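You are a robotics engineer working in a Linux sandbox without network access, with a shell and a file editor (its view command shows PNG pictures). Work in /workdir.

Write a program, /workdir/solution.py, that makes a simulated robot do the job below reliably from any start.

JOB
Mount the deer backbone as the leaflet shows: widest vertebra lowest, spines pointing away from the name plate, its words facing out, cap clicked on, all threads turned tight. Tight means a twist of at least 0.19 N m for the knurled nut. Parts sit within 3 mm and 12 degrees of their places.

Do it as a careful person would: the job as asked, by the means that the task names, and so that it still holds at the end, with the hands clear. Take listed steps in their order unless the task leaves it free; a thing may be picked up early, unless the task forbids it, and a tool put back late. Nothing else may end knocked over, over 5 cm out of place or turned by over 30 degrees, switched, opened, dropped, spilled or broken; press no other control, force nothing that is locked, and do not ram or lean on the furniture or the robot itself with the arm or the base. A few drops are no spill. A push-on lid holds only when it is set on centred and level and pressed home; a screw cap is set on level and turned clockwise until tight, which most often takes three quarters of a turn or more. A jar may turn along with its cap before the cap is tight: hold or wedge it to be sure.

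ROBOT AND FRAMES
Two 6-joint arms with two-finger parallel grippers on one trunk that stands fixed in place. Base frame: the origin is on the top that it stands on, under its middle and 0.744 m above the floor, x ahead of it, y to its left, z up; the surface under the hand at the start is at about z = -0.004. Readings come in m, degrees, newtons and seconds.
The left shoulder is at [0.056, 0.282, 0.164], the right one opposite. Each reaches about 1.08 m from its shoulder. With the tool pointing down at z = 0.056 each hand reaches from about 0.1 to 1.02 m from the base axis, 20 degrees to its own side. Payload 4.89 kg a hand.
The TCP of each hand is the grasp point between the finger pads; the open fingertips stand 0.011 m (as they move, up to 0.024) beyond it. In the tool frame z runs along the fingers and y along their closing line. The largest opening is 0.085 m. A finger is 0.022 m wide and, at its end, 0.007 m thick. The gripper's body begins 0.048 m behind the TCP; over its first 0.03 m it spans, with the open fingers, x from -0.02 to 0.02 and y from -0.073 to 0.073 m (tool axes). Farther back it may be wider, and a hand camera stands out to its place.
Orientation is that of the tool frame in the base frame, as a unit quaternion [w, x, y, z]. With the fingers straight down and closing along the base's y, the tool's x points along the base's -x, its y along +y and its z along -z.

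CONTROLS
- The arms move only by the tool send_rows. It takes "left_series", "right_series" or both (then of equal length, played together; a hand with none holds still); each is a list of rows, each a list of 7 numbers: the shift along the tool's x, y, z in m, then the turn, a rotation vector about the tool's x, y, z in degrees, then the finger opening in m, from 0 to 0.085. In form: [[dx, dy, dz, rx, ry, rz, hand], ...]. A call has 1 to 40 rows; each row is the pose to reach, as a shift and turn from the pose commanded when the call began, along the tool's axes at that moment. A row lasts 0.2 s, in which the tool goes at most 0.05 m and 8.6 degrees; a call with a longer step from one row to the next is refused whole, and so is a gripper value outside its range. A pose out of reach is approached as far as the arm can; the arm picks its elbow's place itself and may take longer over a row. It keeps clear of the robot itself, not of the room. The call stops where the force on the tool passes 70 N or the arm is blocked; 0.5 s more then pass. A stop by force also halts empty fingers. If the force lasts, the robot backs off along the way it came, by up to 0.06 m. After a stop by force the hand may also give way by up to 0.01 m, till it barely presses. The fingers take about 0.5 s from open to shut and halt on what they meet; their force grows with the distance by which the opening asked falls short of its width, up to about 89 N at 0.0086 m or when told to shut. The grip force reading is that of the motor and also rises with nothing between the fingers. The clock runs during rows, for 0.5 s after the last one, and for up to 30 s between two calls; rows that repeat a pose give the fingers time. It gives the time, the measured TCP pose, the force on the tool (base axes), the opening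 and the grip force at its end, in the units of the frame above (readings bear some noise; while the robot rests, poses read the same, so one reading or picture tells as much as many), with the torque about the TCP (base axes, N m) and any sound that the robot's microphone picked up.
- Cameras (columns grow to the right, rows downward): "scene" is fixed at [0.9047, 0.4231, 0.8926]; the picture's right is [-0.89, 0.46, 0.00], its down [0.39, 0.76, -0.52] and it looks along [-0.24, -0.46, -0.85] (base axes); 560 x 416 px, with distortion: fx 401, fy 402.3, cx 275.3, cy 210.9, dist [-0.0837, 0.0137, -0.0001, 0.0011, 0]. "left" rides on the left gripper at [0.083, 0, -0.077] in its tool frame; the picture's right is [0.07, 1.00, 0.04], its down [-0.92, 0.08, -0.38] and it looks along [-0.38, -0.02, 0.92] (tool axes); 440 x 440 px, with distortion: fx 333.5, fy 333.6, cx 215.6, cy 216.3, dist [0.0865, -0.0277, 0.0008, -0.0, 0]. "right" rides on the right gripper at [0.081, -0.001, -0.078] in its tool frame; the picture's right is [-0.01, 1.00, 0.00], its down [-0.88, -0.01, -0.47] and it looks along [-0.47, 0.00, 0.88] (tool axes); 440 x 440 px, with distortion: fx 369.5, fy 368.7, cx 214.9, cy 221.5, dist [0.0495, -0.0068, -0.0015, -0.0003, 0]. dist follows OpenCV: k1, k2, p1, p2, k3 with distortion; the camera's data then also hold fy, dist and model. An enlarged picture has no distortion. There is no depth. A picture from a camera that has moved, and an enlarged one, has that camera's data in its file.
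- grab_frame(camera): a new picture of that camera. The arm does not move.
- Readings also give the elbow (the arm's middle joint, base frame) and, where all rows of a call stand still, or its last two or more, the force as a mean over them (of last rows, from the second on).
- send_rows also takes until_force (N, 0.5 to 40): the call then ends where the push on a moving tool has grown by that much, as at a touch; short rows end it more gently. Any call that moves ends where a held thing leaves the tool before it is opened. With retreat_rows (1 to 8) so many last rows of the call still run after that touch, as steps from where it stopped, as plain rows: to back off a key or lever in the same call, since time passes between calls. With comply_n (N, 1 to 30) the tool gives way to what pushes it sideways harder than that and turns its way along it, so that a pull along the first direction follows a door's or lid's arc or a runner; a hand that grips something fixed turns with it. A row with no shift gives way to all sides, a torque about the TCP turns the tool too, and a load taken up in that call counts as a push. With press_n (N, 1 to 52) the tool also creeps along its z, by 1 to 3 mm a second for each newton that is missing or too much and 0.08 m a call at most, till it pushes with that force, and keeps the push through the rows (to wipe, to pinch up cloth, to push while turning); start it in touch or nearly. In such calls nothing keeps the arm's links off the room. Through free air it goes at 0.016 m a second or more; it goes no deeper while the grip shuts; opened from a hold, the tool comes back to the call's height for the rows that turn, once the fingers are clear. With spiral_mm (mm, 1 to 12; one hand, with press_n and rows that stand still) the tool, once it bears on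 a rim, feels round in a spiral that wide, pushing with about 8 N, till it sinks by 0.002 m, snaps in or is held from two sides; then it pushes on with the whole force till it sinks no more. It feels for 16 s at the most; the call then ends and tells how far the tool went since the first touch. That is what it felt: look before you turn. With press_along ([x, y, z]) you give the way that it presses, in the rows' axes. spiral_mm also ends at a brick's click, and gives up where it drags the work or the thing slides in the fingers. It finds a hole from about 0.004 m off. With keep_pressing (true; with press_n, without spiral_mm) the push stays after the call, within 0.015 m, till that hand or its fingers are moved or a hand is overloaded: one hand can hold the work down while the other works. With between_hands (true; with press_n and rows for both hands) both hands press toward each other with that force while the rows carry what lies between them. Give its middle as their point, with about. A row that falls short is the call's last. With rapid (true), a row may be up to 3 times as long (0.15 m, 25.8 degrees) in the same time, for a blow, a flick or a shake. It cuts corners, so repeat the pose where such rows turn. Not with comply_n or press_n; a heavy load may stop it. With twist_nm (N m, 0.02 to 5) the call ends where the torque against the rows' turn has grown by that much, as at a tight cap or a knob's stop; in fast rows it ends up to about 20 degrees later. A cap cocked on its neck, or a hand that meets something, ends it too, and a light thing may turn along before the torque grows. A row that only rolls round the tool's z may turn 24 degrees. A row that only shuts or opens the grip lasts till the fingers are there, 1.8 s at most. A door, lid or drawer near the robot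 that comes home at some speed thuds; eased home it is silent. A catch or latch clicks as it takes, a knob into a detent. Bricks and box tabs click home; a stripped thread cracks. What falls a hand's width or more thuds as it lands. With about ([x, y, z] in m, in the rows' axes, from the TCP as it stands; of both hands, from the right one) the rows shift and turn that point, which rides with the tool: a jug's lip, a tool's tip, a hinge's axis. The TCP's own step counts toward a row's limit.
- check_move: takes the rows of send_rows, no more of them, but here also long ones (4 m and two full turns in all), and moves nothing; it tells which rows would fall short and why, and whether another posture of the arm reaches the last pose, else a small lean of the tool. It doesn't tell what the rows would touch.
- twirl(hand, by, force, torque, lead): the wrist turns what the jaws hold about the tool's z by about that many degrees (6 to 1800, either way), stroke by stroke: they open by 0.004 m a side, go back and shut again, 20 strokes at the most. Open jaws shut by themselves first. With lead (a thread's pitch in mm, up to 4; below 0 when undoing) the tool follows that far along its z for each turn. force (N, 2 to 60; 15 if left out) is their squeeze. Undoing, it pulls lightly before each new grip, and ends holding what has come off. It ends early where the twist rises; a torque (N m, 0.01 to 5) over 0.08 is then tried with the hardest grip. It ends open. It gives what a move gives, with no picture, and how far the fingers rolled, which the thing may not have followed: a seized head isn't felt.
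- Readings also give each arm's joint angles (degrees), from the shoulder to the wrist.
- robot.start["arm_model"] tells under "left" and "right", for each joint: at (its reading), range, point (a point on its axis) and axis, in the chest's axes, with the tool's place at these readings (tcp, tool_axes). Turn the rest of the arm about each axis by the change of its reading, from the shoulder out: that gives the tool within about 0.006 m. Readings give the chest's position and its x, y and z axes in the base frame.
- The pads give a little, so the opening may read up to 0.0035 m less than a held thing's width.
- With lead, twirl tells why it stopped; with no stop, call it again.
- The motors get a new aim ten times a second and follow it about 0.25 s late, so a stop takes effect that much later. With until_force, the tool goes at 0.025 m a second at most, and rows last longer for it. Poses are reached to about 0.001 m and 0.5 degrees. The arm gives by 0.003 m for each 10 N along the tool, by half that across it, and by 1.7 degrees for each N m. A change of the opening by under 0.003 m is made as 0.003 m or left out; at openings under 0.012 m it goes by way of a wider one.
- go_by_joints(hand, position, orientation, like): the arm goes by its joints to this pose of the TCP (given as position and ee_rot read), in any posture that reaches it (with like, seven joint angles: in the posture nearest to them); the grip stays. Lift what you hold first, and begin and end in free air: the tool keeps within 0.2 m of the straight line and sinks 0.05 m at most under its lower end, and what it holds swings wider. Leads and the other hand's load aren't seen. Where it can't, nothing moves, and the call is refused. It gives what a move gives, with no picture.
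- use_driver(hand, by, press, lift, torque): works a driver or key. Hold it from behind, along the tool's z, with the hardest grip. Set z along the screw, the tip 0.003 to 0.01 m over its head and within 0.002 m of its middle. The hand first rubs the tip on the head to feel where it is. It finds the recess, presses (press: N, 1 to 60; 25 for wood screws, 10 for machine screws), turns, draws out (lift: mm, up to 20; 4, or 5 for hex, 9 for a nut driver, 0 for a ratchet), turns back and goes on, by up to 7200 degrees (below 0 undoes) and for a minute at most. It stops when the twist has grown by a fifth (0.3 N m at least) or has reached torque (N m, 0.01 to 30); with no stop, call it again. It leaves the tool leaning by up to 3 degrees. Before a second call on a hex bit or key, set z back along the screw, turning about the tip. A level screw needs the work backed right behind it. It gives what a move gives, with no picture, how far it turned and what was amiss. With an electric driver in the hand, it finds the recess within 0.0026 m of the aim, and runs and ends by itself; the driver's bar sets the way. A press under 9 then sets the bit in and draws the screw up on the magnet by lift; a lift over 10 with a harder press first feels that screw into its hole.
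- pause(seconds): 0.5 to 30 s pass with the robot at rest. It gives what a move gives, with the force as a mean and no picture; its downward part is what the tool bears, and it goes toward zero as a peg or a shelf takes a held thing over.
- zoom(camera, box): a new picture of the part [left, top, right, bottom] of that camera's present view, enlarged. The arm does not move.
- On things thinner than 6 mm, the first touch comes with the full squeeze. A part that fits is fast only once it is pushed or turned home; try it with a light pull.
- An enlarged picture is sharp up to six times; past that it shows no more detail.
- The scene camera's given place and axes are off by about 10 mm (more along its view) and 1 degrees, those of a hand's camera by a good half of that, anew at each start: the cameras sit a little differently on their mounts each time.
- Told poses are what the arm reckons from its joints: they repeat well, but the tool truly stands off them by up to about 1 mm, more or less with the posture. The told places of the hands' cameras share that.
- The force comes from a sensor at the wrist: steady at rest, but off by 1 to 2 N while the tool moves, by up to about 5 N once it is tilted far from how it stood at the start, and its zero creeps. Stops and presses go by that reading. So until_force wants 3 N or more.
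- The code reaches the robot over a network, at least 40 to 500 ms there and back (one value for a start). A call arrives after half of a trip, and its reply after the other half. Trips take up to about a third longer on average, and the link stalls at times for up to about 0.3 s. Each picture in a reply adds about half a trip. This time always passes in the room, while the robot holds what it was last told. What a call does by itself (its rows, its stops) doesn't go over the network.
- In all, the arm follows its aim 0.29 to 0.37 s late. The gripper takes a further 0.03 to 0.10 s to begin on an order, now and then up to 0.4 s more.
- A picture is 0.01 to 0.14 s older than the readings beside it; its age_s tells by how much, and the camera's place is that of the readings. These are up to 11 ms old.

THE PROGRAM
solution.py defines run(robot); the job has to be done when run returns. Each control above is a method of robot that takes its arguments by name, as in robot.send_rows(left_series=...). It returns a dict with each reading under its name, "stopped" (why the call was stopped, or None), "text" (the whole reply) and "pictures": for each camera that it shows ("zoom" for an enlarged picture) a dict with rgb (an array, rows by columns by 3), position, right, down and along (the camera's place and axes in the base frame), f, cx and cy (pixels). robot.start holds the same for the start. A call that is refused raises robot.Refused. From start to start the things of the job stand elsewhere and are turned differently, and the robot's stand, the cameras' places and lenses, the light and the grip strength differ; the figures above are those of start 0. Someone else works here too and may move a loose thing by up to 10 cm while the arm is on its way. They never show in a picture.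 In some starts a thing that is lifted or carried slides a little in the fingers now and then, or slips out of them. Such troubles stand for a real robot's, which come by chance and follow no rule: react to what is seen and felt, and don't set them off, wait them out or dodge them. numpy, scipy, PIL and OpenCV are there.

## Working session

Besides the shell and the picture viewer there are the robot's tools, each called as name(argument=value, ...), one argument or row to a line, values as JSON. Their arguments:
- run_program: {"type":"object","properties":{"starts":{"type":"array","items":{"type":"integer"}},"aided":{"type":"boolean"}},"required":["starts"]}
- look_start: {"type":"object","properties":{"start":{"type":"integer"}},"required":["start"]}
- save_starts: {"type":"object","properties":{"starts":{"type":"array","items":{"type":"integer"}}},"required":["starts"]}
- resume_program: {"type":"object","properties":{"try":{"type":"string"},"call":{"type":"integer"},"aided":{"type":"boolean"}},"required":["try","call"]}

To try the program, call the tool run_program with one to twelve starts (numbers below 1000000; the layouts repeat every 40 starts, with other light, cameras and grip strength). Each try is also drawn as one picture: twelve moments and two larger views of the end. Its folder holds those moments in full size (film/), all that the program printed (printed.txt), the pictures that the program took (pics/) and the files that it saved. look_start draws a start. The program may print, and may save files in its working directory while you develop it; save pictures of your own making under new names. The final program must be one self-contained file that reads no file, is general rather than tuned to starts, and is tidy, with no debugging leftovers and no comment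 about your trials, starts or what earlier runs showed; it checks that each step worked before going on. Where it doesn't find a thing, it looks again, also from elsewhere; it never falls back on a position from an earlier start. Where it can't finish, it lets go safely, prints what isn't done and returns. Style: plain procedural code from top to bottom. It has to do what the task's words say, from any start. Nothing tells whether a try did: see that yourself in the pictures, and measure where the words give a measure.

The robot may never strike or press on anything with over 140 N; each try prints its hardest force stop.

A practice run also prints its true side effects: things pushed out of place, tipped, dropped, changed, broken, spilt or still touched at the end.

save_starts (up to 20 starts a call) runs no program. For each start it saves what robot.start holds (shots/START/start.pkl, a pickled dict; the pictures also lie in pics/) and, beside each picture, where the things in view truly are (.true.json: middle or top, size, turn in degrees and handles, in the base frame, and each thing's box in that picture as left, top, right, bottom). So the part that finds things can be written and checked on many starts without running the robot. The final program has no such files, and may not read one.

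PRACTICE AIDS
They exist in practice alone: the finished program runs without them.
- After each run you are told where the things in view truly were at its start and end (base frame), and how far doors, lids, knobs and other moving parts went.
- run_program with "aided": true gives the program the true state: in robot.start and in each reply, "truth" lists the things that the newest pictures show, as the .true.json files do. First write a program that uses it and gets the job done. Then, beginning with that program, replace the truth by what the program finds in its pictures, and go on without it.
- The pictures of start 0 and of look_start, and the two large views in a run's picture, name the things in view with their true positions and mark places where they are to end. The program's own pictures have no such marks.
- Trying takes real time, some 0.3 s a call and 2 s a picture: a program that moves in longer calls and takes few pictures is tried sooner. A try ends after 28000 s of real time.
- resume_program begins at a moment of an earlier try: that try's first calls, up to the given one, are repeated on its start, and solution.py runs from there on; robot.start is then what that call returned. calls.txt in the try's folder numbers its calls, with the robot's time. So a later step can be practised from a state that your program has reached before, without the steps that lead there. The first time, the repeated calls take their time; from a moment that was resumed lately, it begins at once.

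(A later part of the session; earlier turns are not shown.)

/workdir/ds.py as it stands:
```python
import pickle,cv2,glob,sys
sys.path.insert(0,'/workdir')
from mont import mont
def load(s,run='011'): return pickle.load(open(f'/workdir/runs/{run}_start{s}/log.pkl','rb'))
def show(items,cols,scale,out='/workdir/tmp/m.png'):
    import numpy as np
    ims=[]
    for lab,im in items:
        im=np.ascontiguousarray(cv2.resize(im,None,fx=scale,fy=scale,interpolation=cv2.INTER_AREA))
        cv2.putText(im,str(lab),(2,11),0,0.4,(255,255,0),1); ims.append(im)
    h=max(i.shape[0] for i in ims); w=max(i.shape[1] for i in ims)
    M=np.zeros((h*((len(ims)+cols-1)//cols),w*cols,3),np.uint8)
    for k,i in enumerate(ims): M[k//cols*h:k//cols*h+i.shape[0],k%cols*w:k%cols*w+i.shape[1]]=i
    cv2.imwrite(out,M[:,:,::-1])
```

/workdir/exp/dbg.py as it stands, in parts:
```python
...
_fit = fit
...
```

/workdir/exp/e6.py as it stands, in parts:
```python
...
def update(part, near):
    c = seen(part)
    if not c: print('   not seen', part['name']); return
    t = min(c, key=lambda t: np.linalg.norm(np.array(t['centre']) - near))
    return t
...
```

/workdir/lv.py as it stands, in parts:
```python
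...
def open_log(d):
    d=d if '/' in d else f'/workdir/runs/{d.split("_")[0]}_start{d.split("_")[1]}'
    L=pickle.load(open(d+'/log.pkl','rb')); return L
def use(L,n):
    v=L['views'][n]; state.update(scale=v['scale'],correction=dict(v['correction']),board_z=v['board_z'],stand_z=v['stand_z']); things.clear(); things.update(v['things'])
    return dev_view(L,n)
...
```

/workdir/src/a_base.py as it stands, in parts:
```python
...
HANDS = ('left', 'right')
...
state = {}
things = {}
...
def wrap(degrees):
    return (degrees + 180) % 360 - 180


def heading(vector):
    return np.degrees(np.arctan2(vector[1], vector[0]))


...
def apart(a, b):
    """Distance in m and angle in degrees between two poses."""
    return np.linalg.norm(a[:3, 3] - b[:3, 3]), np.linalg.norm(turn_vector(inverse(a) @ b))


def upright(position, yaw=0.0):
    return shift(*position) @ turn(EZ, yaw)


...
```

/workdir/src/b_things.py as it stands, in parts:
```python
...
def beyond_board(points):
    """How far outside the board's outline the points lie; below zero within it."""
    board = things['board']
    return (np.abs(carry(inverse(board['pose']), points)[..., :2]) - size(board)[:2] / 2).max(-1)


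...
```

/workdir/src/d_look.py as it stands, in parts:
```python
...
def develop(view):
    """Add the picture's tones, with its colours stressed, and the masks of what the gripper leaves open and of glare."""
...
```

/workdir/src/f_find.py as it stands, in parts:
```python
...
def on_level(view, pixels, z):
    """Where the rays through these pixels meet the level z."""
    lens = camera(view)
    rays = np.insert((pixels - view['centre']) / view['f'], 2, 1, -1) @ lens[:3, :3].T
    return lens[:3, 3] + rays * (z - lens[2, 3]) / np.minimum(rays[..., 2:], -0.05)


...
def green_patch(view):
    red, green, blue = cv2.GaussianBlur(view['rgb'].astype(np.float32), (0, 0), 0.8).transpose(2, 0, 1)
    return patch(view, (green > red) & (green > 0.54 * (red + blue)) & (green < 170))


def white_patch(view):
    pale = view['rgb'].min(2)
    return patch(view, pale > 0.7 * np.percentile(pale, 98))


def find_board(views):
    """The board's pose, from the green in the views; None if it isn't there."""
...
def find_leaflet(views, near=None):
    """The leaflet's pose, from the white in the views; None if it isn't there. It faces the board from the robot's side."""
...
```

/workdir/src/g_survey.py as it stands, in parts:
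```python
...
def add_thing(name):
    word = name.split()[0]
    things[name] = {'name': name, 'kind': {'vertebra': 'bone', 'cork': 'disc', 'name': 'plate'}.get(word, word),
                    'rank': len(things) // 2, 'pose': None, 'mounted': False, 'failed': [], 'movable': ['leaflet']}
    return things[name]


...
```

```bash
cd /workdir && cat src/f_find.py src/g_survey.py
```

```text
# ---------------------------------------------------------------- finding things in pictures

def on_level(view, pixels, z):
    """Where the rays through these pixels meet the level z."""
    lens = camera(view)
    rays = np.insert((pixels - view['centre']) / view['f'], 2, 1, -1) @ lens[:3, :3].T
    return lens[:3, 3] + rays * (z - lens[2, 3]) / np.minimum(rays[..., 2:], -0.05)


def matches(thing, guesses, view, reach, grain):
    """Each guess moved along the table to where its edges match the view best, with its score; the best first."""
    found, tinted = [], vivid(view) if thing['kind'] == 'cap' else ivory(view) if thing['kind'] == 'bone' else view
    for guess in guesses:
        edge = outline(thing, guess, view, count=130)
        pixels, score = best_shift(tinted, edge, reach, grain)
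        point = centre(thing, guess)
        move = on_level(view, project(view, point) + pixels, point[2]) - point
        found.append((score * np.sqrt(edge['in_view']), shift(*move) @ guess))
    return sorted(found, key=lambda entry: -entry[0])


def patch(view, mask):
    """The view reduced to the outline of the mask's largest patch."""
    mask = cv2.morphologyEx((mask & view['open']).astype(np.uint8), cv2.MORPH_CLOSE, np.ones((3, 3)))
    mask = cv2.morphologyEx(ndimage.binary_fill_holes(mask).astype(np.uint8), cv2.MORPH_OPEN, np.ones((7, 7)))
    labels, _ = ndimage.label(mask)
    mask = labels == 1 + np.bincount(labels.ravel(), minlength=2)[1:].argmax()
    return dict(view, tones=np.dstack([np.float32(60) * mask] * 3), mask=mask, cache={})


def green_patch(view):
    red, green, blue = cv2.GaussianBlur(view['rgb'].astype(np.float32), (0, 0), 0.8).transpose(2, 0, 1)
    return patch(view, (green > red) & (green > 0.54 * (red + blue)) & (green < 170))


def white_patch(view):
    pale = view['rgb'].min(2)
    return patch(view, pale > 0.7 * np.percentile(pale, 98))


def find_board(views):
    """The board's pose, from the green in the views; None if it isn't there."""
    views = [green_patch(view) for view in views]
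    points = np.vstack([on_level(view, np.argwhere(view['mask'])[::5, ::-1], state['board_z']) for view in views])
    if len(points) < 500:
        return None
    (x, y), (width, depth), yaw = cv2.minAreaRect(points[:, :2].astype(np.float32))
    pose = upright([x, y, state['board_z']], yaw if width > depth else yaw + 90)
    for reach, scale_doubt in ((0.08, 0), (0.02, 0.02), (0, 0.01)):
        pose, support = fit(things['board'], pose, views, (0.05, 0.05, 0, 0, 0, 3), reach, scale_doubt=scale_doubt)
    state['scale'] = np.clip(state['scale'], 0.94, 1.06)
    return pose if support.max() > 0.4 else None


def find_leaflet(views, near=None):
    """The leaflet's pose, from the white in the views; None if it isn't there. It faces the board from the robot's side."""
    leaflet, board, views = things['leaflet'], things['board']['pose'], [white_patch(view) for view in views]
    if near is None:
        near = board @ turn(EZ, 180 * (board[0, 1] > 0)) @ shift(y=size(things['board'])[1] / 2 + 0.06)
    near = upright([*near[:2, 3], state['board_z'] - BOARD_THICKNESS], heading(near[:3, 0]))
    guesses = [near @ shift(x, y) @ turn(EZ, yaw)
               for x in np.arange(-0.2, 0.21, 0.04) for y in (-0.04, 0, 0.04) for yaw in range(-16, 17, 4)]
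    found = [fit(leaflet, pose, views, (0.03, 0.03, 0, 0, 0, 5), 0.03)
             for view in views for _, pose in matches(leaflet, guesses, view, 0.03, 7 * MM)[:3]]
    pose, support = max(found, key=lambda entry: entry[1].sum())
    return pose if support.max() > 0.5 else None


def unexplained(view, but):
    """The mask of what the view shows besides the robot and the known things, but for those named."""
    mask, back = view['open'].astype(np.uint8), inverse(camera(view))
    for *point, radius in np.vstack([obstacles(*things)] + [link_cloud(hand, tool(hand)) for hand in HANDS]):
        if carry(back, point)[2] > radius:
            pixel, reach = project(view, point).astype(int), int(radius * pixels_per_metre(view, point))
            cv2.circle(mask, pixel, reach, 0, cv2.FILLED)
    for thing in placed(*but):
        for solid in shape_of(thing)['solids']:
            corners = project(view, carry(thing['pose'], solid * scale_of(thing)))
            cv2.fillConvexPoly(mask, cv2.convexHull(np.clip(corners, -9999, 9999).astype(np.int32)), 0)
    return ndimage.minimum_filter(mask, 9, mode='constant') > 0


def spots(view, mask):
    """Pixels at which the view shows something small on or near the board, the most striking first."""
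    blur = 6 * MM * pixels_per_metre(view, on_level(view, view['centre'], state['board_z']))
    dx, dy = gradients(vivid(view)['tones'], 1.0)
    weights = mask / np.sqrt((dx * dx + dy * dy).sum(2) + 25)
    xx, xy, yy = (cv2.GaussianBlur((a * b).sum(2) * weights, (0, 0), blur) for a, b in ((dx, dx), (dx, dy), (dy, dy)))
    corners = (xx + yy) / 2 - np.hypot((xx - yy) / 2, xy)
    peaks = mask & (corners == ndimage.maximum_filter(corners, int(4 * blur))) & (corners > 2.5 * np.median(corners[mask]))
    pixels = np.argwhere(peaks)[:, ::-1]
    beyond = np.maximum(beyond_board(on_level(view, pixels, state['board_z'])) + 0.01, 0)
    order = np.argsort(-corners[peaks] / (1 + beyond / 0.03))
    return pixels[order][beyond[order] < 0.14]


# The ways in which each kind may rest: turned about its x and then about its y by so many degrees.
RESTS = {'stand': [(0, 0)], 'holder': [(0, 0)], 'disc': [(0, 0), (20, 0)], 'cap': [(90, 0), (70, 0), (110, 0), (0, 0)],
         'nut': [(0, 0), (18, 0), (36, 0), (54, 0), (72, 0), (90, 0), (180, 0)], 'plate': [(0, 0), (90, 0), (-90, 0)],
         'bone': [(0, 0), (90, 7), (90, -7), (-90, 45), (-90, -45), (-90, 63), (-90, -63),
                  *ring(20, 0, 6)[:, :2], *ring(38, 0, 12)[:, :2]]}
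ROUND = ('disc', 'nut', 'cap')
SEEN = 0.5
RECOGNISED = {'stand': 0.35, 'bone': 0.45, 'disc': 0.6, 'nut': 0.5, 'cap': 0.5, 'plate': 0.5, 'holder': 0.62}


def resting_poses(thing, view, pixel):
    """Every way in which the thing may rest where the view shows this pixel."""
    kind, poses = thing['kind'], []
    step = {'stand': 4, 'holder': 6, 'plate': 6, 'bone': 10, 'cap': 15}.get(kind, 30)
    for about_x, about_y in RESTS[kind]:
        rest = turn(EY, about_y) @ turn(EX, about_x) @ shift(*-middle(thing))
        rise = -cloud_of(thing, rest)[:, 2].min()
        point = on_level(view, pixel, state['board_z'] + min(rise, 0.03))
        point[2] = ground(point) + rise + 0.005 * (kind == 'disc')
        poses += [upright(point, yaw) @ rest for yaw in range(0, 360 if about_x % 180 or kind not in ROUND else 1, step)]
    return poses


def neighbours(thing, point):
    """The things that may hide this one at this point, with their poses."""
    return [(other, other['pose']) for other in placed('leaflet')
            if other is not thing and np.linalg.norm((centre(other) - point)[:2]) < 0.06 + max(size(other)[:2]) / 2]


def plate_face(view, pose, x, z):
    """The view's tones at these places on the plate's face, given in mm."""
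    pixels = project(view, carry(pose, np.dstack([x, np.full_like(x, -1.5), z]) * MM * state['scale']))
    return cv2.remap(view['tones'], pixels.astype(np.float32), None, cv2.INTER_LINEAR, borderMode=cv2.BORDER_REPLICATE)


def legibility(view, pose):
    """How well the plate's face at this pose shows its two lines of words, dark and full of strokes; from -1 to 1."""
    if unit(camera(view)[:3, 3] - pose[:3, 3]) @ pose[:3, 1] > -0.2:
        return -1.0
    x, z = np.meshgrid(np.arange(-24, 24, 0.25), np.arange(11.5, 27, 0.25))
    dark = -plate_face(view, pose, x, z)[..., 0]
    strokes = np.abs(ndimage.gaussian_filter(dark, (2, 1.5), order=(0, 1)))
    words = (np.abs(x) < 11.4) & (z > 21) | (np.abs(x) < 18) & (np.abs(z - 14.4) < 2.2)
    bands = [unit((ndimage.gaussian_filter(image, (3, 8)) - ndimage.gaussian_filter(image, 14)).ravel())
             for image in (dark, strokes, 1.0 * words)]
    return min(bands[0] @ bands[2], bands[1] @ bands[2])


def is_blank(view, pose):
    """Whether the plate at this pose shows as a patch of one colour, which differs from that around it."""
    x, z = np.meshgrid(np.arange(-38.0, 38), np.arange(-8.0, 42))
    face, outside = plate_face(view, pose, x, z), np.maximum(np.abs(x) - 29.2, np.abs(z - 15.7) - 15.7)
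    oddness = np.linalg.norm(face - np.median(face[outside < -3], 0), axis=2)
    return np.percentile(oddness[outside < -3], 80) < 0.5 * np.percentile(oddness[outside > 3], 30)


def read_plate(plate, view, pose, support):
    """Which way round the plate is, by its words, and how well it is seen. If it lies and shows none, it is face down."""
    twins = [twin for twin in [pose] + [turned_over(plate, pose, axis) for axis in (EX, EY, EZ)] if twin[2, 2] > -0.7]
    clearness, readable = max(((legibility(view, twin), twin) for twin in twins), key=lambda entry: entry[0])
    if clearness < 0.4 and abs(pose[2, 1]) > 0.9 and is_blank(view, pose):
        return max(twins, key=lambda twin: twin[2, 1]), 0.85 * support
    return readable, (support + 2 * clearness) / 3


def is_black(view, point):
    column, row = np.clip(project(view, point), 6, np.subtract(view['open'].shape[::-1], 7)).astype(int)
    colour = np.percentile(view['rgb'][row - 6:row + 7, column - 6:column + 7], 30, axis=(0, 1))
    return colour.max() < 130 and np.ptp(colour) < 0.4 * colour.max() + 4


def settle(thing, guess, views, reach=0.0):
    """Fit a thing that rests on the table. It is taken to be level unless a lean fits clearly better."""
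    kind, others = thing['kind'], neighbours(thing, centre(thing, guess))
    if kind == 'plate' and lean(guess[:3, 2]) < 45:
        others.append((things['holder'], guess))
    if kind == 'stand':
        others += riders(guess)
    rise, tip = (0.001, 0) if kind in ('stand', 'holder') else (0.002, 2) if kind == 'plate' else (0.005, 9)
    pose, support = fit(thing, guess, views, (0.01, 0.01, rise, tip, tip, 8), reach, others)
    up, point = max(np.vstack([pose[:3, :3].T, -pose[:3, :3].T]), key=lambda axis: axis[2]), centre(thing, pose)
    if tip and lean(up) < 14:
        level = shift(*point) @ turn(unit(cross(up, EZ)), lean(up)) @ shift(*-point) @ pose
        level, level_support = fit(thing, level, views, (0.003, 0.003, rise, 0, 0, 8), 0.0, others)
        if lean(up) < 3 or is_flat_plate(thing, pose) or level_support.mean() > support.mean() - 0.03:
            pose, support = level, level_support
    faint_edges = kind == 'nut' and is_upside_down(thing, pose) or kind == 'bone' and abs(pose[2, 2]) < 0.95
    return pose, support + faint_edges * np.minimum(0.35 * support, 0.12)


def either_way_up(part, views):
    """Fit a part as it is thought to lie, or turned over if the last view, a slanting one, shows that clearly better."""
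    fits = [settle(part, part['pose'], views, 0.004)]
    if part['kind'] in ('bone', 'nut'):
        fits.append(settle(part, turned_over(part, fits[0][0]), views, 0.004))
    return fits[-1] if fits[-1][1][-1] > fits[0][1][-1] + 0.02 else fits[0]


def is_upside_down(thing, pose):
    return pose[2, 1] > 0.9 if thing['kind'] == 'plate' else lean(pose[:3, 2]) > 130


def is_flat_plate(thing, pose):
    return thing['kind'] == 'plate' and abs(pose[2, 1]) > 0.995


def is_askew(pose):
    return 5 < lean(pose[:3, 2]) % 90 < 85


def best_fit(thing, guesses, view, reach, tries):
    """Fit the thing from the likeliest of the guesses: how well it is seen, and its pose."""
    found, ranked = [], [guess for _, guess in matches(thing, guesses, view, reach, 2.2 * shape_of(thing)['grain'])]
    level = [number for number, guess in enumerate(ranked) if not is_askew(guess)]
    for number in {*range(tries), *level[:1]}:
        pose, support = settle(thing, ranked[number], [view], 0.003)
        support -= 0.03 * is_askew(pose)
        if thing['kind'] == 'plate':
            pose, support = read_plate(thing, view, pose, support)
        if thing['kind'] == 'cap' and not is_black(view, centre(thing, pose)):
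            support /= 2
        in_view = outline(thing, pose, view, others=neighbours(thing, centre(thing, pose)))['in_view']
        found.append((support[0] * min(1, 1.5 * in_view), pose))
    return max(found, key=lambda entry: entry[0])


def recognise(kinds, view, pixel):
    """What the view may show near this pixel. For each guess: how well it is seen, its kind and rank, its pose."""
    found, missing = [], [thing['rank'] for thing in things.values() if thing['kind'] == 'bone' and thing['pose'] is None]
    for kind in kinds:
        model = {'kind': kind, 'rank': missing[0] if len(missing) == 1 else 3}
        reach = min(0.04, max(size(model)) / 2 + 0.009)
        score, pose = best_fit(model, resting_poses(model, view, pixel), view, reach, 8 if kind in ('plate', 'cap') else 3)
        found.append((score, model, pose))
        if kind == 'bone' and score > 0.2:
            top = pose @ shift(z=size(model)[2])
            leans = [np.eye(4)] + [turn(axis, 9) for axis in ring(1, 0, 8)]
            for rank in range(6):
                bone = {'kind': kind, 'rank': rank}
                score, pose = best_fit(bone, [top @ tipped @ shift(z=-size(bone)[2]) for tipped in leans], view, 0.004, 2)
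                found.append((score, bone, pose))
    return found


# ---------------------------------------------------------------- getting to know the place

STACK = [name for number in range(1, 7) for name in (f'vertebra {number}', f'cork disc {number}')][:-1] + ['nut']
PARTS = STACK + ['cap', 'name plate']


def wake_up(robot):
    start = robot.start
    state.clear()
    state.update(robot=robot, read={key: value for key, value in start.items() if key.startswith(HANDS)},
                 board_z=0.005, scale=1.0, load=dict.fromkeys(HANDS), lens={}, mount={}, correction={}, stand_z={},
                 heard='', misses=[])
    state['shoulder'] = {hand: np.add(start['chest position'], start['arm_model'][hand]['point'][0]) for hand in HANDS}
    state['aim'] = {hand: tool(hand) for hand in HANDS}
    state['gap'] = dict.fromkeys(HANDS, WIDE_OPEN)
    for hand in HANDS:
        state['lens'][hand] = start['pictures'].get(hand) or call('grab_frame', camera=hand)['pictures'][hand]
        state['mount'][hand] = inverse(tool(hand)) @ told_camera(state['lens'][hand])
        state['correction'][hand] = np.eye(4)
    things.clear()
    for name in PARTS + ['stand', 'holder', 'board', 'leaflet']:
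        add_thing(name)


def add_thing(name):
    word = name.split()[0]
    things[name] = {'name': name, 'kind': {'vertebra': 'bone', 'cork': 'disc', 'name': 'plate'}.get(word, word),
                    'rank': len(things) // 2, 'pose': None, 'mounted': False, 'failed': [], 'movable': ['leaflet']}
    return things[name]


def lose(thing, last=None):
    """Forget where a thing is, but for its last pose, which tells where to look first."""
    if last is not None or thing['pose'] is not None:
        thing['last'] = thing['pose'] if last is None else last
    for other in things.values():
        if other is thing or other['mounted'] and thing['kind'] == 'stand':
            other['pose'] = None


def note(found, doubt=0.0):
    """Give the places of what was recognised to the things that fit, unless something else is known to be there."""
    news, found = False, [entry for entry in found if entry[0] > RECOGNISED[entry[1]['kind']] + doubt]
    for _, model, pose in sorted(found, key=lambda entry: 0.15 * (entry[1]['kind'] in ROUND) - entry[0]):
        kind, point = model['kind'], centre(model, pose)
        there = {other['kind'] for other in placed('leaflet') if not other['mounted']
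                 and cloud_distance(cloud_of(other, other['pose'])[:, [0, 1, 3, 3]], balls([point * [1, 1, 0]], 0)) < 0.009}
        fitting = [thing for thing in things.values() if thing['kind'] == kind and not thing['mounted']
                   and (thing['rank'] == model['rank'] if kind == 'bone' else thing['pose'] is None)]
        if fitting and there <= {'stand', 'pedestal', {'plate': 'holder', 'holder': 'plate'}.get(kind)}:
            put(fitting[0], pose)
            news = True
            if kind == 'disc' and 'pedestal' not in there:
                add_thing(f'pedestal {len(things)}')['pose'] = upright(pose[:3, 3])
    return news


def put(thing, pose):
    """Note a thing's pose. The stand takes along what is on it; a round thing that leans is rolled till its x is level."""
    if thing['kind'] == 'stand':
        for part, place in riders(pose):
            part['pose'] = place
    elif thing['kind'] in ROUND and 1 < lean(pose[:3, 2]) < 179:
        level = unit(cross(EZ, pose[:3, 2]))
        pose = frame(np.column_stack([level, cross(pose[:3, 2], level), pose[:3, 2]]), pose[:3, 3])
    thing['pose'] = pose


def riders(stand_pose):
    """The mounted parts, with their poses."""
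    return [(part, stand_pose @ seat(part)) for part in things.values() if part['mounted']]


def seat(part):
    """Where a part belongs, in the stand's frame."""
    if part['kind'] == 'plate':
        return shift(0, SLOT_Y * state['scale'], SLOT_FLOOR * state['scale'])
    if part['kind'] == 'cap':
        return shift(z=(ROD_TOP - CAP_LOOSE) * state['scale'])
    return shift(z=COLLAR_TOP * state['scale'] + sum(size(things[name])[2] for name in STACK[:STACK.index(part['name'])]))


def rod_tip():
    return carry(things['stand']['pose'], [0, 0, ROD_TOP * state['scale']])


def overview():
    """Find the board and the leaflet from high above, with the upper arms drawn back."""
    views = []
    for swerve in (15, -15, 45):
        for hand in HANDS:
            swing = SIDE[hand] * heading(wrist_axes(hand, tool(hand)[:3, 3], -EZ)[0])
            place = waiting_pose(hand, swing, 0.4)[:3, 3] + 0.07 * EX
            slide(hand, hand_down(place, SIDE[hand] * (90 - swerve)))
            views.append(take(hand))
        things['board']['pose'] = find_board(views)
        if things['board']['pose'] is not None:
            things['leaflet']['pose'] = find_leaflet(views)
        if things['leaflet']['pose'] is not None:
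            return views
    raise Trouble('the board and the leaflet were not both found')


def scan(view, point, wanted):
    """Enlarge what strikes the eye in this view near the point, and note what it turns out to be.

    Where a closer look has not borne out an earlier find, it takes a clearer match.
    """
    stand, bearers = things['stand'], [{'plate': 'holder', 'disc': 'pedestal'}.get(thing['kind']) for thing in wanted]
    tried, fruitless = [], 0
    while fruitless < 6 and any(thing['pose'] is None for thing in wanted):
        pixels = spots(view, unexplained(view, [thing['name'] for thing in placed() if thing['kind'] in bearers]))
        fresh = [spot for spot in on_level(view, pixels, state['board_z'] + 0.015)
                 if np.linalg.norm(spot - point) < 0.3 and all(np.linalg.norm(spot - other) > 0.012 for other in tried)]
        if not fresh:
            break
        kinds, radius, spot = ['bone', 'disc', 'nut', 'cap', 'plate', 'holder'], 0.075, fresh[0]
        if stand['pose'] is None:
            kinds, radius, spot = ['stand'], 0.11, max(fresh[:30], key=lambda spot: matches(
                stand, resting_poses(stand, view, project(view, spot)), view, 0.03, 2 * MM)[0][0])
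        close = take(view['hand'], spot, radius)
        misses = sum(np.linalg.norm(spot - miss) < 0.05 for miss in state['misses'])
        fruitless += not note(recognise(kinds, close, project(close, spot)), min(0.04 * misses, 0.12))
        tried.append(spot)


def lookouts(wanted):
    """Where to look for these things: point, distance, slants and azimuths of the camera.

    The name plate stands on its edge, so it is known only from the side of its words.
    """
    board, plate, holder = things['board']['pose'], things['name plate'], things['holder']
    thirds = sorted((carry(board, [x, 0, 0]) for x in (0, -0.28, 0.28)), key=lambda point: -point[1])
    lasts = [np.r_[thing['last'][:2, 3], state['board_z']] for thing in wanted if 'last' in thing]
    swerves = np.arange(-30, 31, 15)
    if wanted[-1] is plate and 'last' in plate:
        yield lasts[-1], 0.38, (28, 20), heading(-plate['last'][:3, 1]) + swerves
    for point in lasts + (thirds[1:2] if things['stand']['pose'] is None else []) + thirds:
        yield point, 0.48, (0, 15, 30), range(0, 360, 20)
    for side in (-90, 90):
        if plate['pose'] is None and holder['pose'] is not None:
            yield centre(holder), 0.38, (28, 20), heading(holder['pose'][:3, 0]) + side + swerves
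    for point, azimuth in itertools.product(lasts + thirds, (180, 90, 270, 0)):
        yield point, 0.42, (28, 18), azimuth + swerves


def search(*names):
    """Look for these things, from ever new places, till all are found. Gives the views."""
    wanted, views = [things[name] for name in names], []
    for point, distance, slants, azimuths in lookouts(wanted):
        if all(thing['pose'] is not None for thing in wanted):
            break
        for hand in sorted(HANDS, key=lambda hand: hand not in state['stand_z']):
            state['gap'][hand] = WIDE_OPEN
            view = look(hand, point, None, distance, slants, azimuths)
            if view:
                views.append(view)
                scan(view, point, wanted)
                break
    missing = [thing['name'] for thing in wanted if thing['pose'] is None]
    if missing:
        raise Trouble('not found: ' + ', '.join(missing))
    return views


def calibrate(hand):
    """Look at the stand from all round. That tells where the hand's camera truly sits and, the first time, the scale."""
    stand, first = things['stand'], not state['stand_z']
    tip, foot, before = rod_tip(), stand['pose'][:3, 3] + 0.02 * EZ, (state['correction'][hand], state['scale'])

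    def adjust(views, reach):
        pose, support = fit(stand, stand['pose'], views, (0.01, 0.01, 0.01, 0, 0, 2), reach, riders(stand['pose']), [hand], 0.02 * first)
        put(stand, pose)
        return np.median(support)

    state['gap'][hand] = WIDE_OPEN
    wide, close, support = [], [], 0.0
    for roll, tilts in ((-125, (0, -18, 18)), (-35, (-20, 20, 0)), (55, (0, 18, -18)), (145, (20, -20, 0))):
        azimuth = heading(rolled_pose(hand, tip + 0.05 * EZ, -EZ, roll)[:3, 0])
        if travel(hand, [viewpoint(hand, tip, 0.16, 21 - 0.6 * tilt, azimuth + swerve, tilt)
                         for tilt in tilts for swerve in (0, -20, 20, -40, 40)], 0.015):
            wide += [take(hand), take(hand, foot, 0.09)]
            close.append(take(hand, tip - 0.015 * EZ, 0.03))
    if len(close) >= 3:
        adjust(wide, 0.02)
        adjust(wide, 0.004)
        for azimuth in (60, 180, 300):
            close += filter(None, [look(hand, foot, 0.1, 0.3, (35, 25), range(azimuth - 45, azimuth + 46, 15))])
        adjust(wide + close, 0.006)
        support = adjust(wide + close, 0.0)
    if support < SEEN:
        state['correction'][hand], state['scale'] = before
        lose(stand)
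        raise Trouble('the stand could not be measured')
    state['stand_z'][hand] = stand['pose'][2, 3]
    if first:
        state['board_z'] = things['board']['pose'][2, 3] = stand['pose'][2, 3]


def survey():
    """Find everything. The discs next to the stand are to be used first, while the stack is still low."""
    views = overview()
    for hand in HANDS * 2:
        try:
            views += search('stand')
            calibrate(hand)
            break
        except Trouble as trouble:
            print('Trying again:', trouble)
    else:
        raise Trouble('the stand could not be measured')
    things['board']['pose'] = refit_board(views, 0.02)
    views = [view for view in views + search(*PARTS) if view['hand'] == hand]
    things['board']['pose'] = refit_board(views, 0.01)
    pose = find_leaflet(views, things['leaflet']['pose'])
    things['leaflet']['pose'] = things['leaflet']['home'] = things['leaflet']['pose'] if pose is None else pose
    discs = [thing for thing in placed() if thing['kind'] == 'disc']
    for disc, pose in zip(discs, sorted((disc['pose'] for disc in discs), key=lambda pose: apart(pose, things['stand']['pose'])[0])):
        disc['pose'] = pose
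    state['surveyed'] = True


def refit_board(views, reach):
    board = things['board']
    pose, support = fit(board, board['pose'], [green_patch(view) for view in views], (reach, reach, 0, 0, 0, 100 * reach), reach)
    return pose if support.max() > SEEN else board['pose']
```

View /workdir/runs/027_start123/film.png

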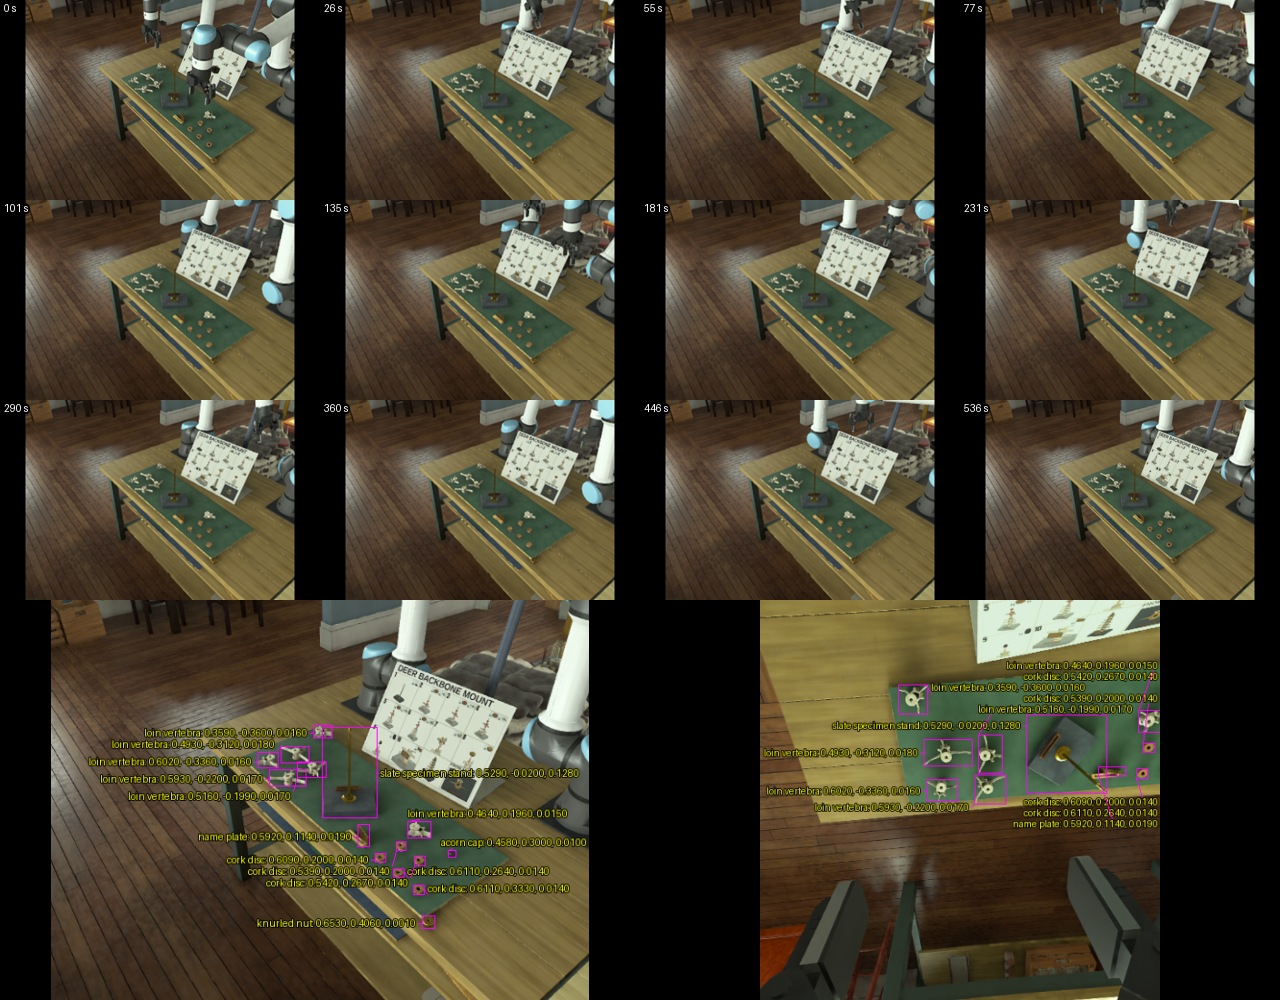

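```bash
cd /workdir && cat dev.py | head -40; cat > tmp/gp.py <<'EOF'
import sys
exec(open('/workdir/lv.py').read().split("if __name__")[0])
L=open_log(sys.argv[1]); P=[]
for n in map(int,sys.argv[2:]):
    v=use(L,n); g=green_patch(v); im=v['rgb'].copy(); im[g['mask']^ndimage.binary_erosion(g['mask'],iterations=2)]=(255,0,0); P.append((str(n),im))
show(P,2,1.1)
EOF
OMP_NUM_THREADS=1 python3 tmp/gp.py 027_123 0 1 2 3
```

```text
# exec'd by dev scripts: loads the sources and dataset helpers
import sys,glob,time,pickle; sys.path.insert(0,'/workdir')
from ds import load, show
import mock
for _f in sorted(glob.glob('/workdir/src/*.py')): exec(compile(open(_f).read(),_f,'exec'))
np.set_printoptions(precision=2,suppress=True,linewidth=170)
STARTS=(1,3,4,5,7,8,12,13,18)
KIND = {'slate': 'stand', 'loin ': 'bone', 'cork ': 'disc', 'name ': 'plate', 'knurl': 'nut', 'acorn': 'cap'}
def kind_of(t): return KIND.get(t['name'][:5]) or ('leaflet' if 'leaflet' in t['name'] else 'board' if 'board' in t['name'] else None)
def thing_of(t):
    k=kind_of(t); th=dict(kind=k,name=k)
    if k=='bone': th['rank']=int(round((126.3-1000*t['size'][0]/state['scale'])/14.6))
    return th
def true_pose(t):
    th=thing_of(t); c=np.array(t['centre'])
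    if th['kind']=='stand': return upright([c[0],c[1],t['foot_top_z'][0]],t['yaw'])
    if th['kind']=='board': return upright(c,t['yaw'])
    if th['kind']=='leaflet': return upright([c[0],c[1],t['foot_top_z'][0]],t['yaw'])@shift(y=-0.0965)
    if th['kind']=='cap' and t['tilt']>45: return upright(c,t['yaw'])@turn(EX,-90)@shift(*-middle(th))
    return upright(c,t['yaw'])@shift(*-middle(th))
def open_start(s,run='011',cal=True):
    wake_up(mock.Mock(s)); L=load(s,run)
    st=[t for t in L['truth'] if 'slate' in t['name']][0]; state['scale']=st['size'][2]/0.2513; state['board_z']=st['foot_top_z'][0]
    L['stand']=true_pose(st)
    if cal:
        c=pickle.load(open(f'/workdir/tmp/cal{s}.pkl','rb')); state['scale']=c['scale']; state['correction']=c['correction']; L['stand_fit']=c['pose']
    for v in L['views']: develop(v)
    return L
def draw(v,things,count=400):
    im=v['rgb'].copy(); im[~v['open']]//=2
    for th,pose in things:
        for u in outline(th,pose,v,count)['pixels']: cv2.circle(im,tuple((u*16).round().astype(int)),14,(255,0,255),-1,cv2.LINE_AA,4)
    return im
def err(pose,true): return np.r_[1000*(pose[:3,3]-true[:3,3]),turn_vector(pose@inverse(true))]
def nearest_truth(v,kind):
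    c=[t for t in v['truth'] if kind_of(t)==kind]
    return min(c,key=lambda t:np.linalg.norm(project(v,np.array(t['centre']))-220)+1000*np.linalg.norm(camera(v)[:3,3]-t['centre'])) if c else None
```

View /workdir/tmp/m.png

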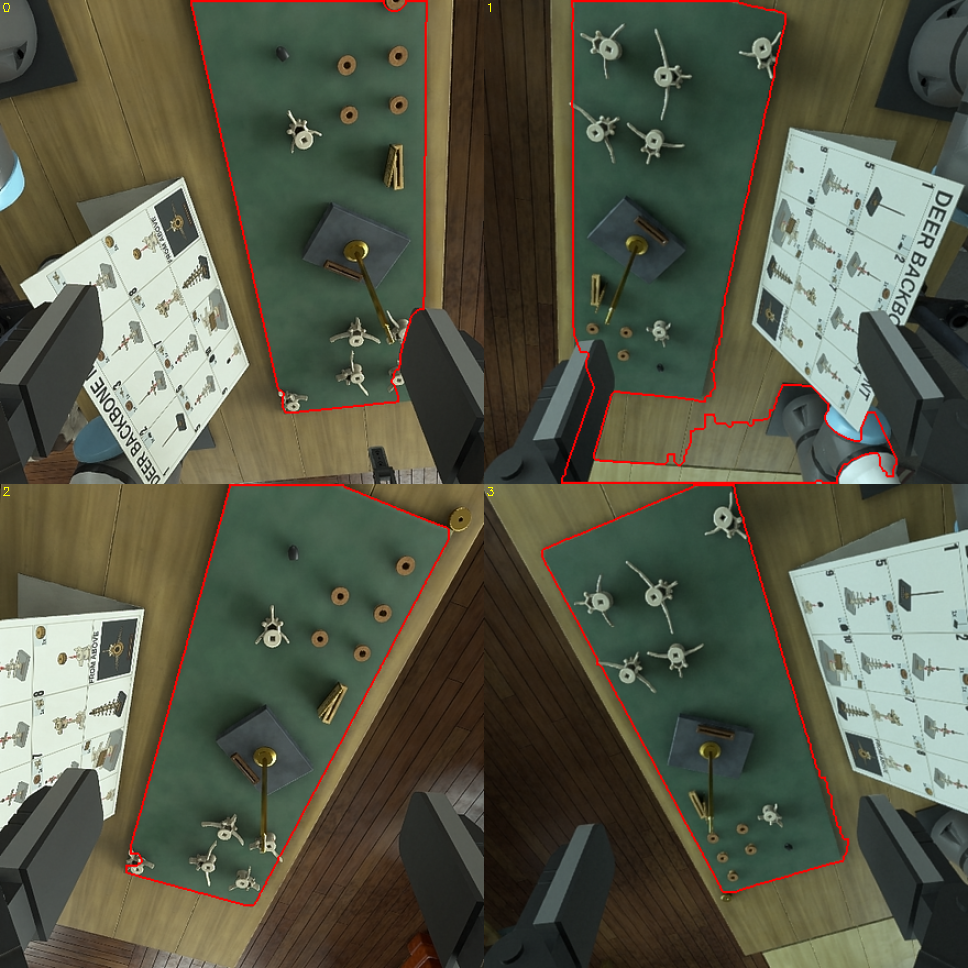

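```bash
cd /workdir && cat src/d_look.py; cat > tmp/ov.py <<'EOF'
exec(open('/workdir/lv.py').read().split("if __name__")[0])
out={}
for f in sorted(glob.glob('/workdir/runs/0[12]*/log.pkl')):
    try: L=pickle.load(open(f,'rb'))
    except Exception: continue
    if not isinstance(L,dict) or 'views' not in L or not L['views'] or 'overview' not in L['views'][0].get('tag',''): continue
    V=L['views']; last=[v for v in V if v['things']['leaflet'].get('home') is not None]
    ref=(last[0] if last else V[-1])
    strip=lambda v:{k:x for k,x in v.items() if k!='things'}
    out[f.split('/')[3]]=dict(views=[strip(v) for v in V if 'overview' in v['tag']],wide=[strip(v) for v in V if v['tag'].endswith('look') and 'search' in v['tag'] or 'measure_leaflet' in v['tag']][:8],board=ref['things']['board']['pose'],leaflet=ref['things']['leaflet'].get('home'),scale=ref['scale'],board_z=ref['board_z'])
    print(f.split('/')[3],len(out[f.split('/')[3]]['views']),len(out[f.split('/')[3]]['wide']),end='; ')
print({v['tag'] for v in V})
pickle.dump(out,open('/workdir/tmp/ov.pkl','wb'))
EOF
OMP_NUM_THREADS=1 python3 tmp/ov.py
```

```text
# ---------------------------------------------------------------- taking pictures

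def told_camera(picture):
    axes = np.column_stack([picture['right'], picture['down'], picture['along']])
    return frame(Rotation.from_matrix(axes).as_matrix(), picture['position'])


def camera(view):
    return view['told'] @ state['correction'][view['hand']]


def camera_now(hand):
    return tool(hand) @ state['mount'][hand] @ state['correction'][hand]


def project(view, points, pose=None):
    local = carry(inverse(camera(view) if pose is None else pose), points)
    return view['centre'] + view['f'] * local[..., :2] / np.maximum(local[..., 2:], 1e-3)


def take(hand, point=None, radius=None):
    """An undistorted picture of a ball round the point, or of all that the hand's camera sees."""
    lens = state['lens'][hand]
    rows, columns = lens['rgb'].shape[:2]
    box = [0, 0, columns, rows]
    if point is not None:
        local = carry(inverse(camera_now(hand)), point)
        ray = local[:2] / local[2]
        pixel = np.array([lens['cx'], lens['cy']]) + lens['f'] * ray * (1 + lens['dist'][0] * ray @ ray)
        half = np.clip(lens['f'] * radius / local[2], rows / 12, rows / 2)
        pixel = np.clip(pixel, half, [columns - half, rows - half])
        box = [int(round(value)) for value in (*(pixel - half), *(pixel + half))]
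    picture = call('zoom', camera=hand, box=box)['pictures']['zoom']
    return develop({'hand': hand, 'rgb': np.asarray(picture['rgb'], np.uint8), 'f': picture['f'],
                    'told': told_camera(picture), 'centre': np.array([picture['cx'], picture['cy']]),
                    'tool': tool(hand), 'gap': opening(hand)})


def develop(view):
    """Add the picture's tones, with its colours stressed, and the masks of what the gripper leaves open and of glare."""
    rgb = view['rgb'].astype(np.float32)
    view['tones'] = 255 * (rgb / 255) ** 0.75 @ np.float32([[0.4, 1.0, 0.4], [0.5, -1.0, 0.4], [0.3, 0, -0.8]])
    mask = np.ones(rgb.shape[:2], np.uint8)
    for box in hand_boxes(min(view['gap'], WIDE_OPEN))[[0, 1, 2, 4, 5, 6]]:
        corners = project(view, carry(view['tool'], box_corners([box])))
        cv2.fillConvexPoly(mask, cv2.convexHull(np.clip(corners, -9999, 9999).astype(np.int32)), 0)
    view.update(open=mask > 0, glare=cv2.erode(view['rgb'].min(2), np.ones((3, 3))) > 243, cache={})
    return view


def vivid(view):
    """The view with its colours stressed still more: the black cap may be just as dark as the green board."""
    if 'vivid' not in view['cache']:
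        view['cache']['vivid'] = dict(view, tones=view['tones'] * np.float32([1, 5, 2]), cache={})
    return view['cache']['vivid']


def ivory(view):
    """The view with less heed given to the edges that lie away from anything of a bone's colour."""
    if 'ivory' not in view['cache']:
        red, green, blue = cv2.GaussianBlur(view['rgb'].astype(np.float32), (0, 0), 2).transpose(2, 0, 1)
        mask = ndimage.minimum_filter((red > 90) & (green < 1.08 * red) & (blue > 0.6 * red), 7)
        view['cache']['ivory'] = dict(view, heed=np.float32(0.5 + 0.5 * ndimage.maximum_filter(mask, 25)), cache={})
    return view['cache']['ivory']


def viewpoint(hand, point, distance, slant, azimuth, tilt):
    """The tool pose that puts the camera at this distance from the point, this many degrees off straight above it."""
    attitude = hand_down((0, 0, 0), azimuth, tilt)
    eye = point + carry(turn(EZ, azimuth) @ turn(EY, slant), distance * EZ)
    return shift(*(eye - (attitude @ state['mount'][hand] @ state['correction'][hand])[:3, 3])) @ attitude


def look(hand, point, radius, distance, slants=(0, 15, 30), azimuths=range(0, 360, 20)):
    """Bring the camera over the point and take a picture; None if the arm cannot get there."""
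    for slant, tilt in itertools.product(slants, (22, 12)):
        poses = [viewpoint(hand, point, distance, slant, azimuth, tilt - slant) for azimuth in azimuths]
        poses.sort(key=lambda pose: effort(hand, pose) + abs(wrist_roll(hand, pose)) / 90)
        if travel(hand, poses, 0.012):
            return take(hand, point if radius else None, radius)
    return None


014_start12 6 0; 015_start12 2 0; 016_start0 2 6; 016_start13 2 4; 016_start2 2 2; 016_start3 2 6; 016_start4 2 6; 016_start7 2 6; 017_start41 2 0; 017_start45 2 2; 017_start46 2 0; 017_start48 4 0; 017_start49 2 0; 017_start50 2 0; 017_start52 2 0; 017_start54 2 0; 017_start55 2 0; 017_start59 2 0; 018_start11 2 6; 018_start14 2 2; 018_start50 2 6; 018_start8 2 6; 018_start9 2 2; 019_start11 2 0; 019_start14 2 0; 019_start48 2 0; 019_start55 2 0; 019_start7 2 0; 020_start49 2 4; 020_start50 2 6; 020_start84 2 6; 020_start91 2 6; 021_start1 2 0; 021_start10 2 0; 021_start4 2 0; 021_start6 2 0; 022_start2 2 0; 022_start4 2 0; 022_start6 2 0; 022_start9 2 0; 023_start20 2 6; 023_start21 2 8; 023_start22 2 0; 023_start23 2 6; 023_start24 2 2; 024_start22 2 6; 024_start25 2 8; 024_start26 2 4; 024_start27 2 2; 024_start28 2 6; 024_start29 2 6; 026_start27 2 2; 026_start29 2 6; 026_start48 2 8; 027_start120 2 6; 027_start121 2 2; 027_start122 2 2; 027_start123 4 0; 027_start126 2 2; 027_start132 2 2; {'click_cap/is_seated', 'survey/search', 'try_mounting/is_seated', 'survey/calibrate', 'line_up/measure_stand', 'try_mounting/search', 'set_down/measure_hold', 'thread/measure_hold', 'search/scan', 'try_mounting/look_closely', 'line_up/measure_hold', 'survey/overview', 'line_up/measure_nut', 'pick_up/measure_hold', 'tighten_nut/measure_nut', 'measure_leaflet', 'click_cap/measure_nut', 'try_mounting/pick_up',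 'hover_over_rod/measure_stand', 'try_mounting/calibrate'}
```

```bash
cd /workdir && cat > tmp/ov2.py <<'EOF'
exec(open('/workdir/lv.py').read().split("if __name__")[0])
D=pickle.load(open('/workdir/tmp/ov.pkl','rb'))
D['027_start123']['board']=upright([.497,-.016,.003],89)
rows=[]
for k,d in D.items():
    if d['board'] is None: continue
    state.update(correction={h:np.eye(4) for h in HANDS},scale=d['scale'],board_z=0.005); things.clear(); add_thing('board')['pose']=d['board']
    for v in d['views'][:2]:
        v['rgb']=cv2.imdecode(v['png'],-1); develop(v)
        px=np.dstack(np.meshgrid(np.arange(440),np.arange(440))).reshape(-1,2)
        b=beyond_board(on_level(v,px,0.005)).reshape(440,440); f=v['rgb'].astype(float)+1
        pale=f.min(2); c=[np.median(f[m],0) for m in ((b<-0.02)&v['open'],(b>0.015)&(b<0.04)&v['open'],white_patch(v)['mask'])]
        rows.append([x for m in c for x in (m[1],np.log(m[1]/m[0]),np.log(m[1]/m[2]))]+[((b<0)&v['open']).mean()])
rows=np.array(rows); print(np.percentile(rows,[0,5,25,50,75,95,100],axis=0))
print(np.percentile(rows[:,[1,2,4,5]]-rows[:,[7,8,7,8]],[0,5,25,50,75,95,100],axis=0)); print(np.percentile(rows[:,[1,2]]-rows[:,[4,5]],[0,5,50,100],axis=0))
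EOF
OMP_NUM_THREADS=1 python3 tmp/ov2.py
```

```text
[[ 46.     0.11   0.1   56.    -0.6    0.16 163.    -0.07  -0.03   0.2 ]
 [ 60.7    0.15   0.13  65.85  -0.55   0.22 204.    -0.05  -0.01   0.22]
 [ 67.     0.19   0.19  77.    -0.39   0.31 221.    -0.01   0.02   0.25]
 [ 72.     0.21   0.22  86.75  -0.31   0.48 234.     0.     0.05   0.29]
 [ 78.75   0.25   0.27  93.    -0.24   0.66 248.     0.03   0.1    0.32]
 [ 86.15   0.32   0.32 108.    -0.15   1.21 256.     0.06   0.15   0.36]
 [ 94.     0.39   0.38 121.    -0.05   1.28 256.     0.13   0.17   0.39]]
[[ 0.13  0.06 -0.6   0.13]
 [ 0.16  0.1  -0.52  0.17]
 [ 0.19  0.13 -0.38  0.28]
 [ 0.22  0.16 -0.31  0.41]
 [ 0.24  0.2  -0.26  0.59]
 [ 0.28  0.26 -0.16  1.1 ]
 [ 0.3   0.35 -0.14  1.15]]
[[ 0.37 -1.06]
 [ 0.41 -0.94]
 [ 0.53 -0.26]
 [ 0.79  0.05]]
```

```bash
cd /workdir && cat > tmp/ov3.py <<'EOF'
import sys
exec(open('/workdir/lv.py').read().split("if __name__")[0])
D=pickle.load(open('/workdir/tmp/ov.pkl','rb'))
D['027_start123']['board']=upright([.497,-.016,.003],89)
rng=np.random.default_rng(int(sys.argv[2])); amp=float(sys.argv[1]); S=[]; bad=0; _fit=fit; sup=[]
def fit(*a,**k):
    r=_fit(*a,**k); sup.append(r[1]); return r
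for k,d in D.items():
    if d['board'] is None or k[:3]<'016': continue
    state.update(correction={h:np.eye(4) for h in HANDS},scale=1.0,board_z=0.005); things.clear(); add_thing('board'); add_thing('leaflet')
    cast={h:np.exp(rng.uniform(-amp,amp,3)+rng.uniform(-4*amp,3*amp)) for h in HANDS}; V=[]
    for v in d['views'][:2]:
        V.append(develop(dict(v,rgb=np.clip(cv2.imdecode(v['png'],-1)*cast[v['hand']]+rng.normal(0,40*amp,(440,440,3)),0,255).astype(np.uint8))))
    sup.clear(); p=find_board(V); sb=max(sup[2::3],key=sum) if sup else np.zeros(2)
    e=None if p is None else (round(1000*np.linalg.norm((p-d['board'])[:2,3])),round(wrap(2*(heading(p[:3,0])-heading(d['board'][:3,0])))/2,1),round(state['scale']-d['scale'],3))
    things['board']['pose']=d['board']; sup.clear(); q=find_leaflet(V); sl=max(sup,key=sum)
    el=None if q is None else 0 if d['leaflet'] is None else round(1000*apart(q,d['leaflet'])[0])
    S.append([*np.sort(sb),*np.sort(sl),e[0] if e else 999,999 if el is None else el])
    if e is None or e[0]>20 or el is None or el>25 or sb.mean()<0.5: print(k,'board',e,sb,'leaflet',el,sl)
print(np.percentile(S,[0,5,50,95,100],axis=0))
EOF
export OMP_NUM_THREADS=1; (python3 tmp/ov3.py 0 0 > tmp/a.txt & python3 tmp/ov3.py 0.07 0 > tmp/b.txt; wait); cat tmp/a.txt tmp/b.txt
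```

```text
Traceback (most recent call last):
  File "/workdir/tmp/ov3.py", line 14, in <module>
    sup.clear(); p=find_board(V); sb=max(sup[2::3],key=sum) if sup else np.zeros(2)
                   ~~~~~~~~~~^^^
  File "/workdir/src/f_find.py", line 50, in find_board
    pose, support = fit(things['board'], pose, views, (0.05, 0.05, 0, 0, 0, 3), reach, scale_doubt=scale_doubt)
                    ~~~^^^^^^^^^^^^^^^^^^^^^^^^^^^^^^^^^^^^^^^^^^^^^^^^^^^^^^^^^^^^^^^^^^^^^^^^^^^^^^^^^^^^^^^^
  File "/workdir/tmp/ov3.py", line 7, in fit
    r=_fit(*a,**k); sup.append(r[1]); return r
  File "/workdir/src/e_fit.py", line 133, in fit
    np.repeat([VIEW_DOUBT[view['hand'] in [*state['stand_z'], *calibrate]] for view in views], 2) * (len(views) > 1)]
                                            ~~~~~^^^^^^^^^^^
KeyError: 'stand_z'
Traceback (most recent call last):
  File "/workdir/tmp/ov3.py", line 14, in <module>
    sup.clear(); p=find_board(V); sb=max(sup[2::3],key=sum) if sup else np.zeros(2)
                   ~~~~~~~~~~^^^
  File "/workdir/src/f_find.py", line 50, in find_board
    pose, support = fit(things['board'], pose, views, (0.05, 0.05, 0, 0, 0, 3), reach, scale_doubt=scale_doubt)
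                    ~~~^^^^^^^^^^^^^^^^^^^^^^^^^^^^^^^^^^^^^^^^^^^^^^^^^^^^^^^^^^^^^^^^^^^^^^^^^^^^^^^^^^^^^^^^
  File "/workdir/tmp/ov3.py", line 7, in fit
    r=_fit(*a,**k); sup.append(r[1]); return r
  File "/workdir/src/e_fit.py", line 133, in fit
    np.repeat([VIEW_DOUBT[view['hand'] in [*state['stand_z'], *calibrate]] for view in views], 2) * (len(views) > 1)]
                                            ~~~~~^^^^^^^^^^^
KeyError: 'stand_z'
```

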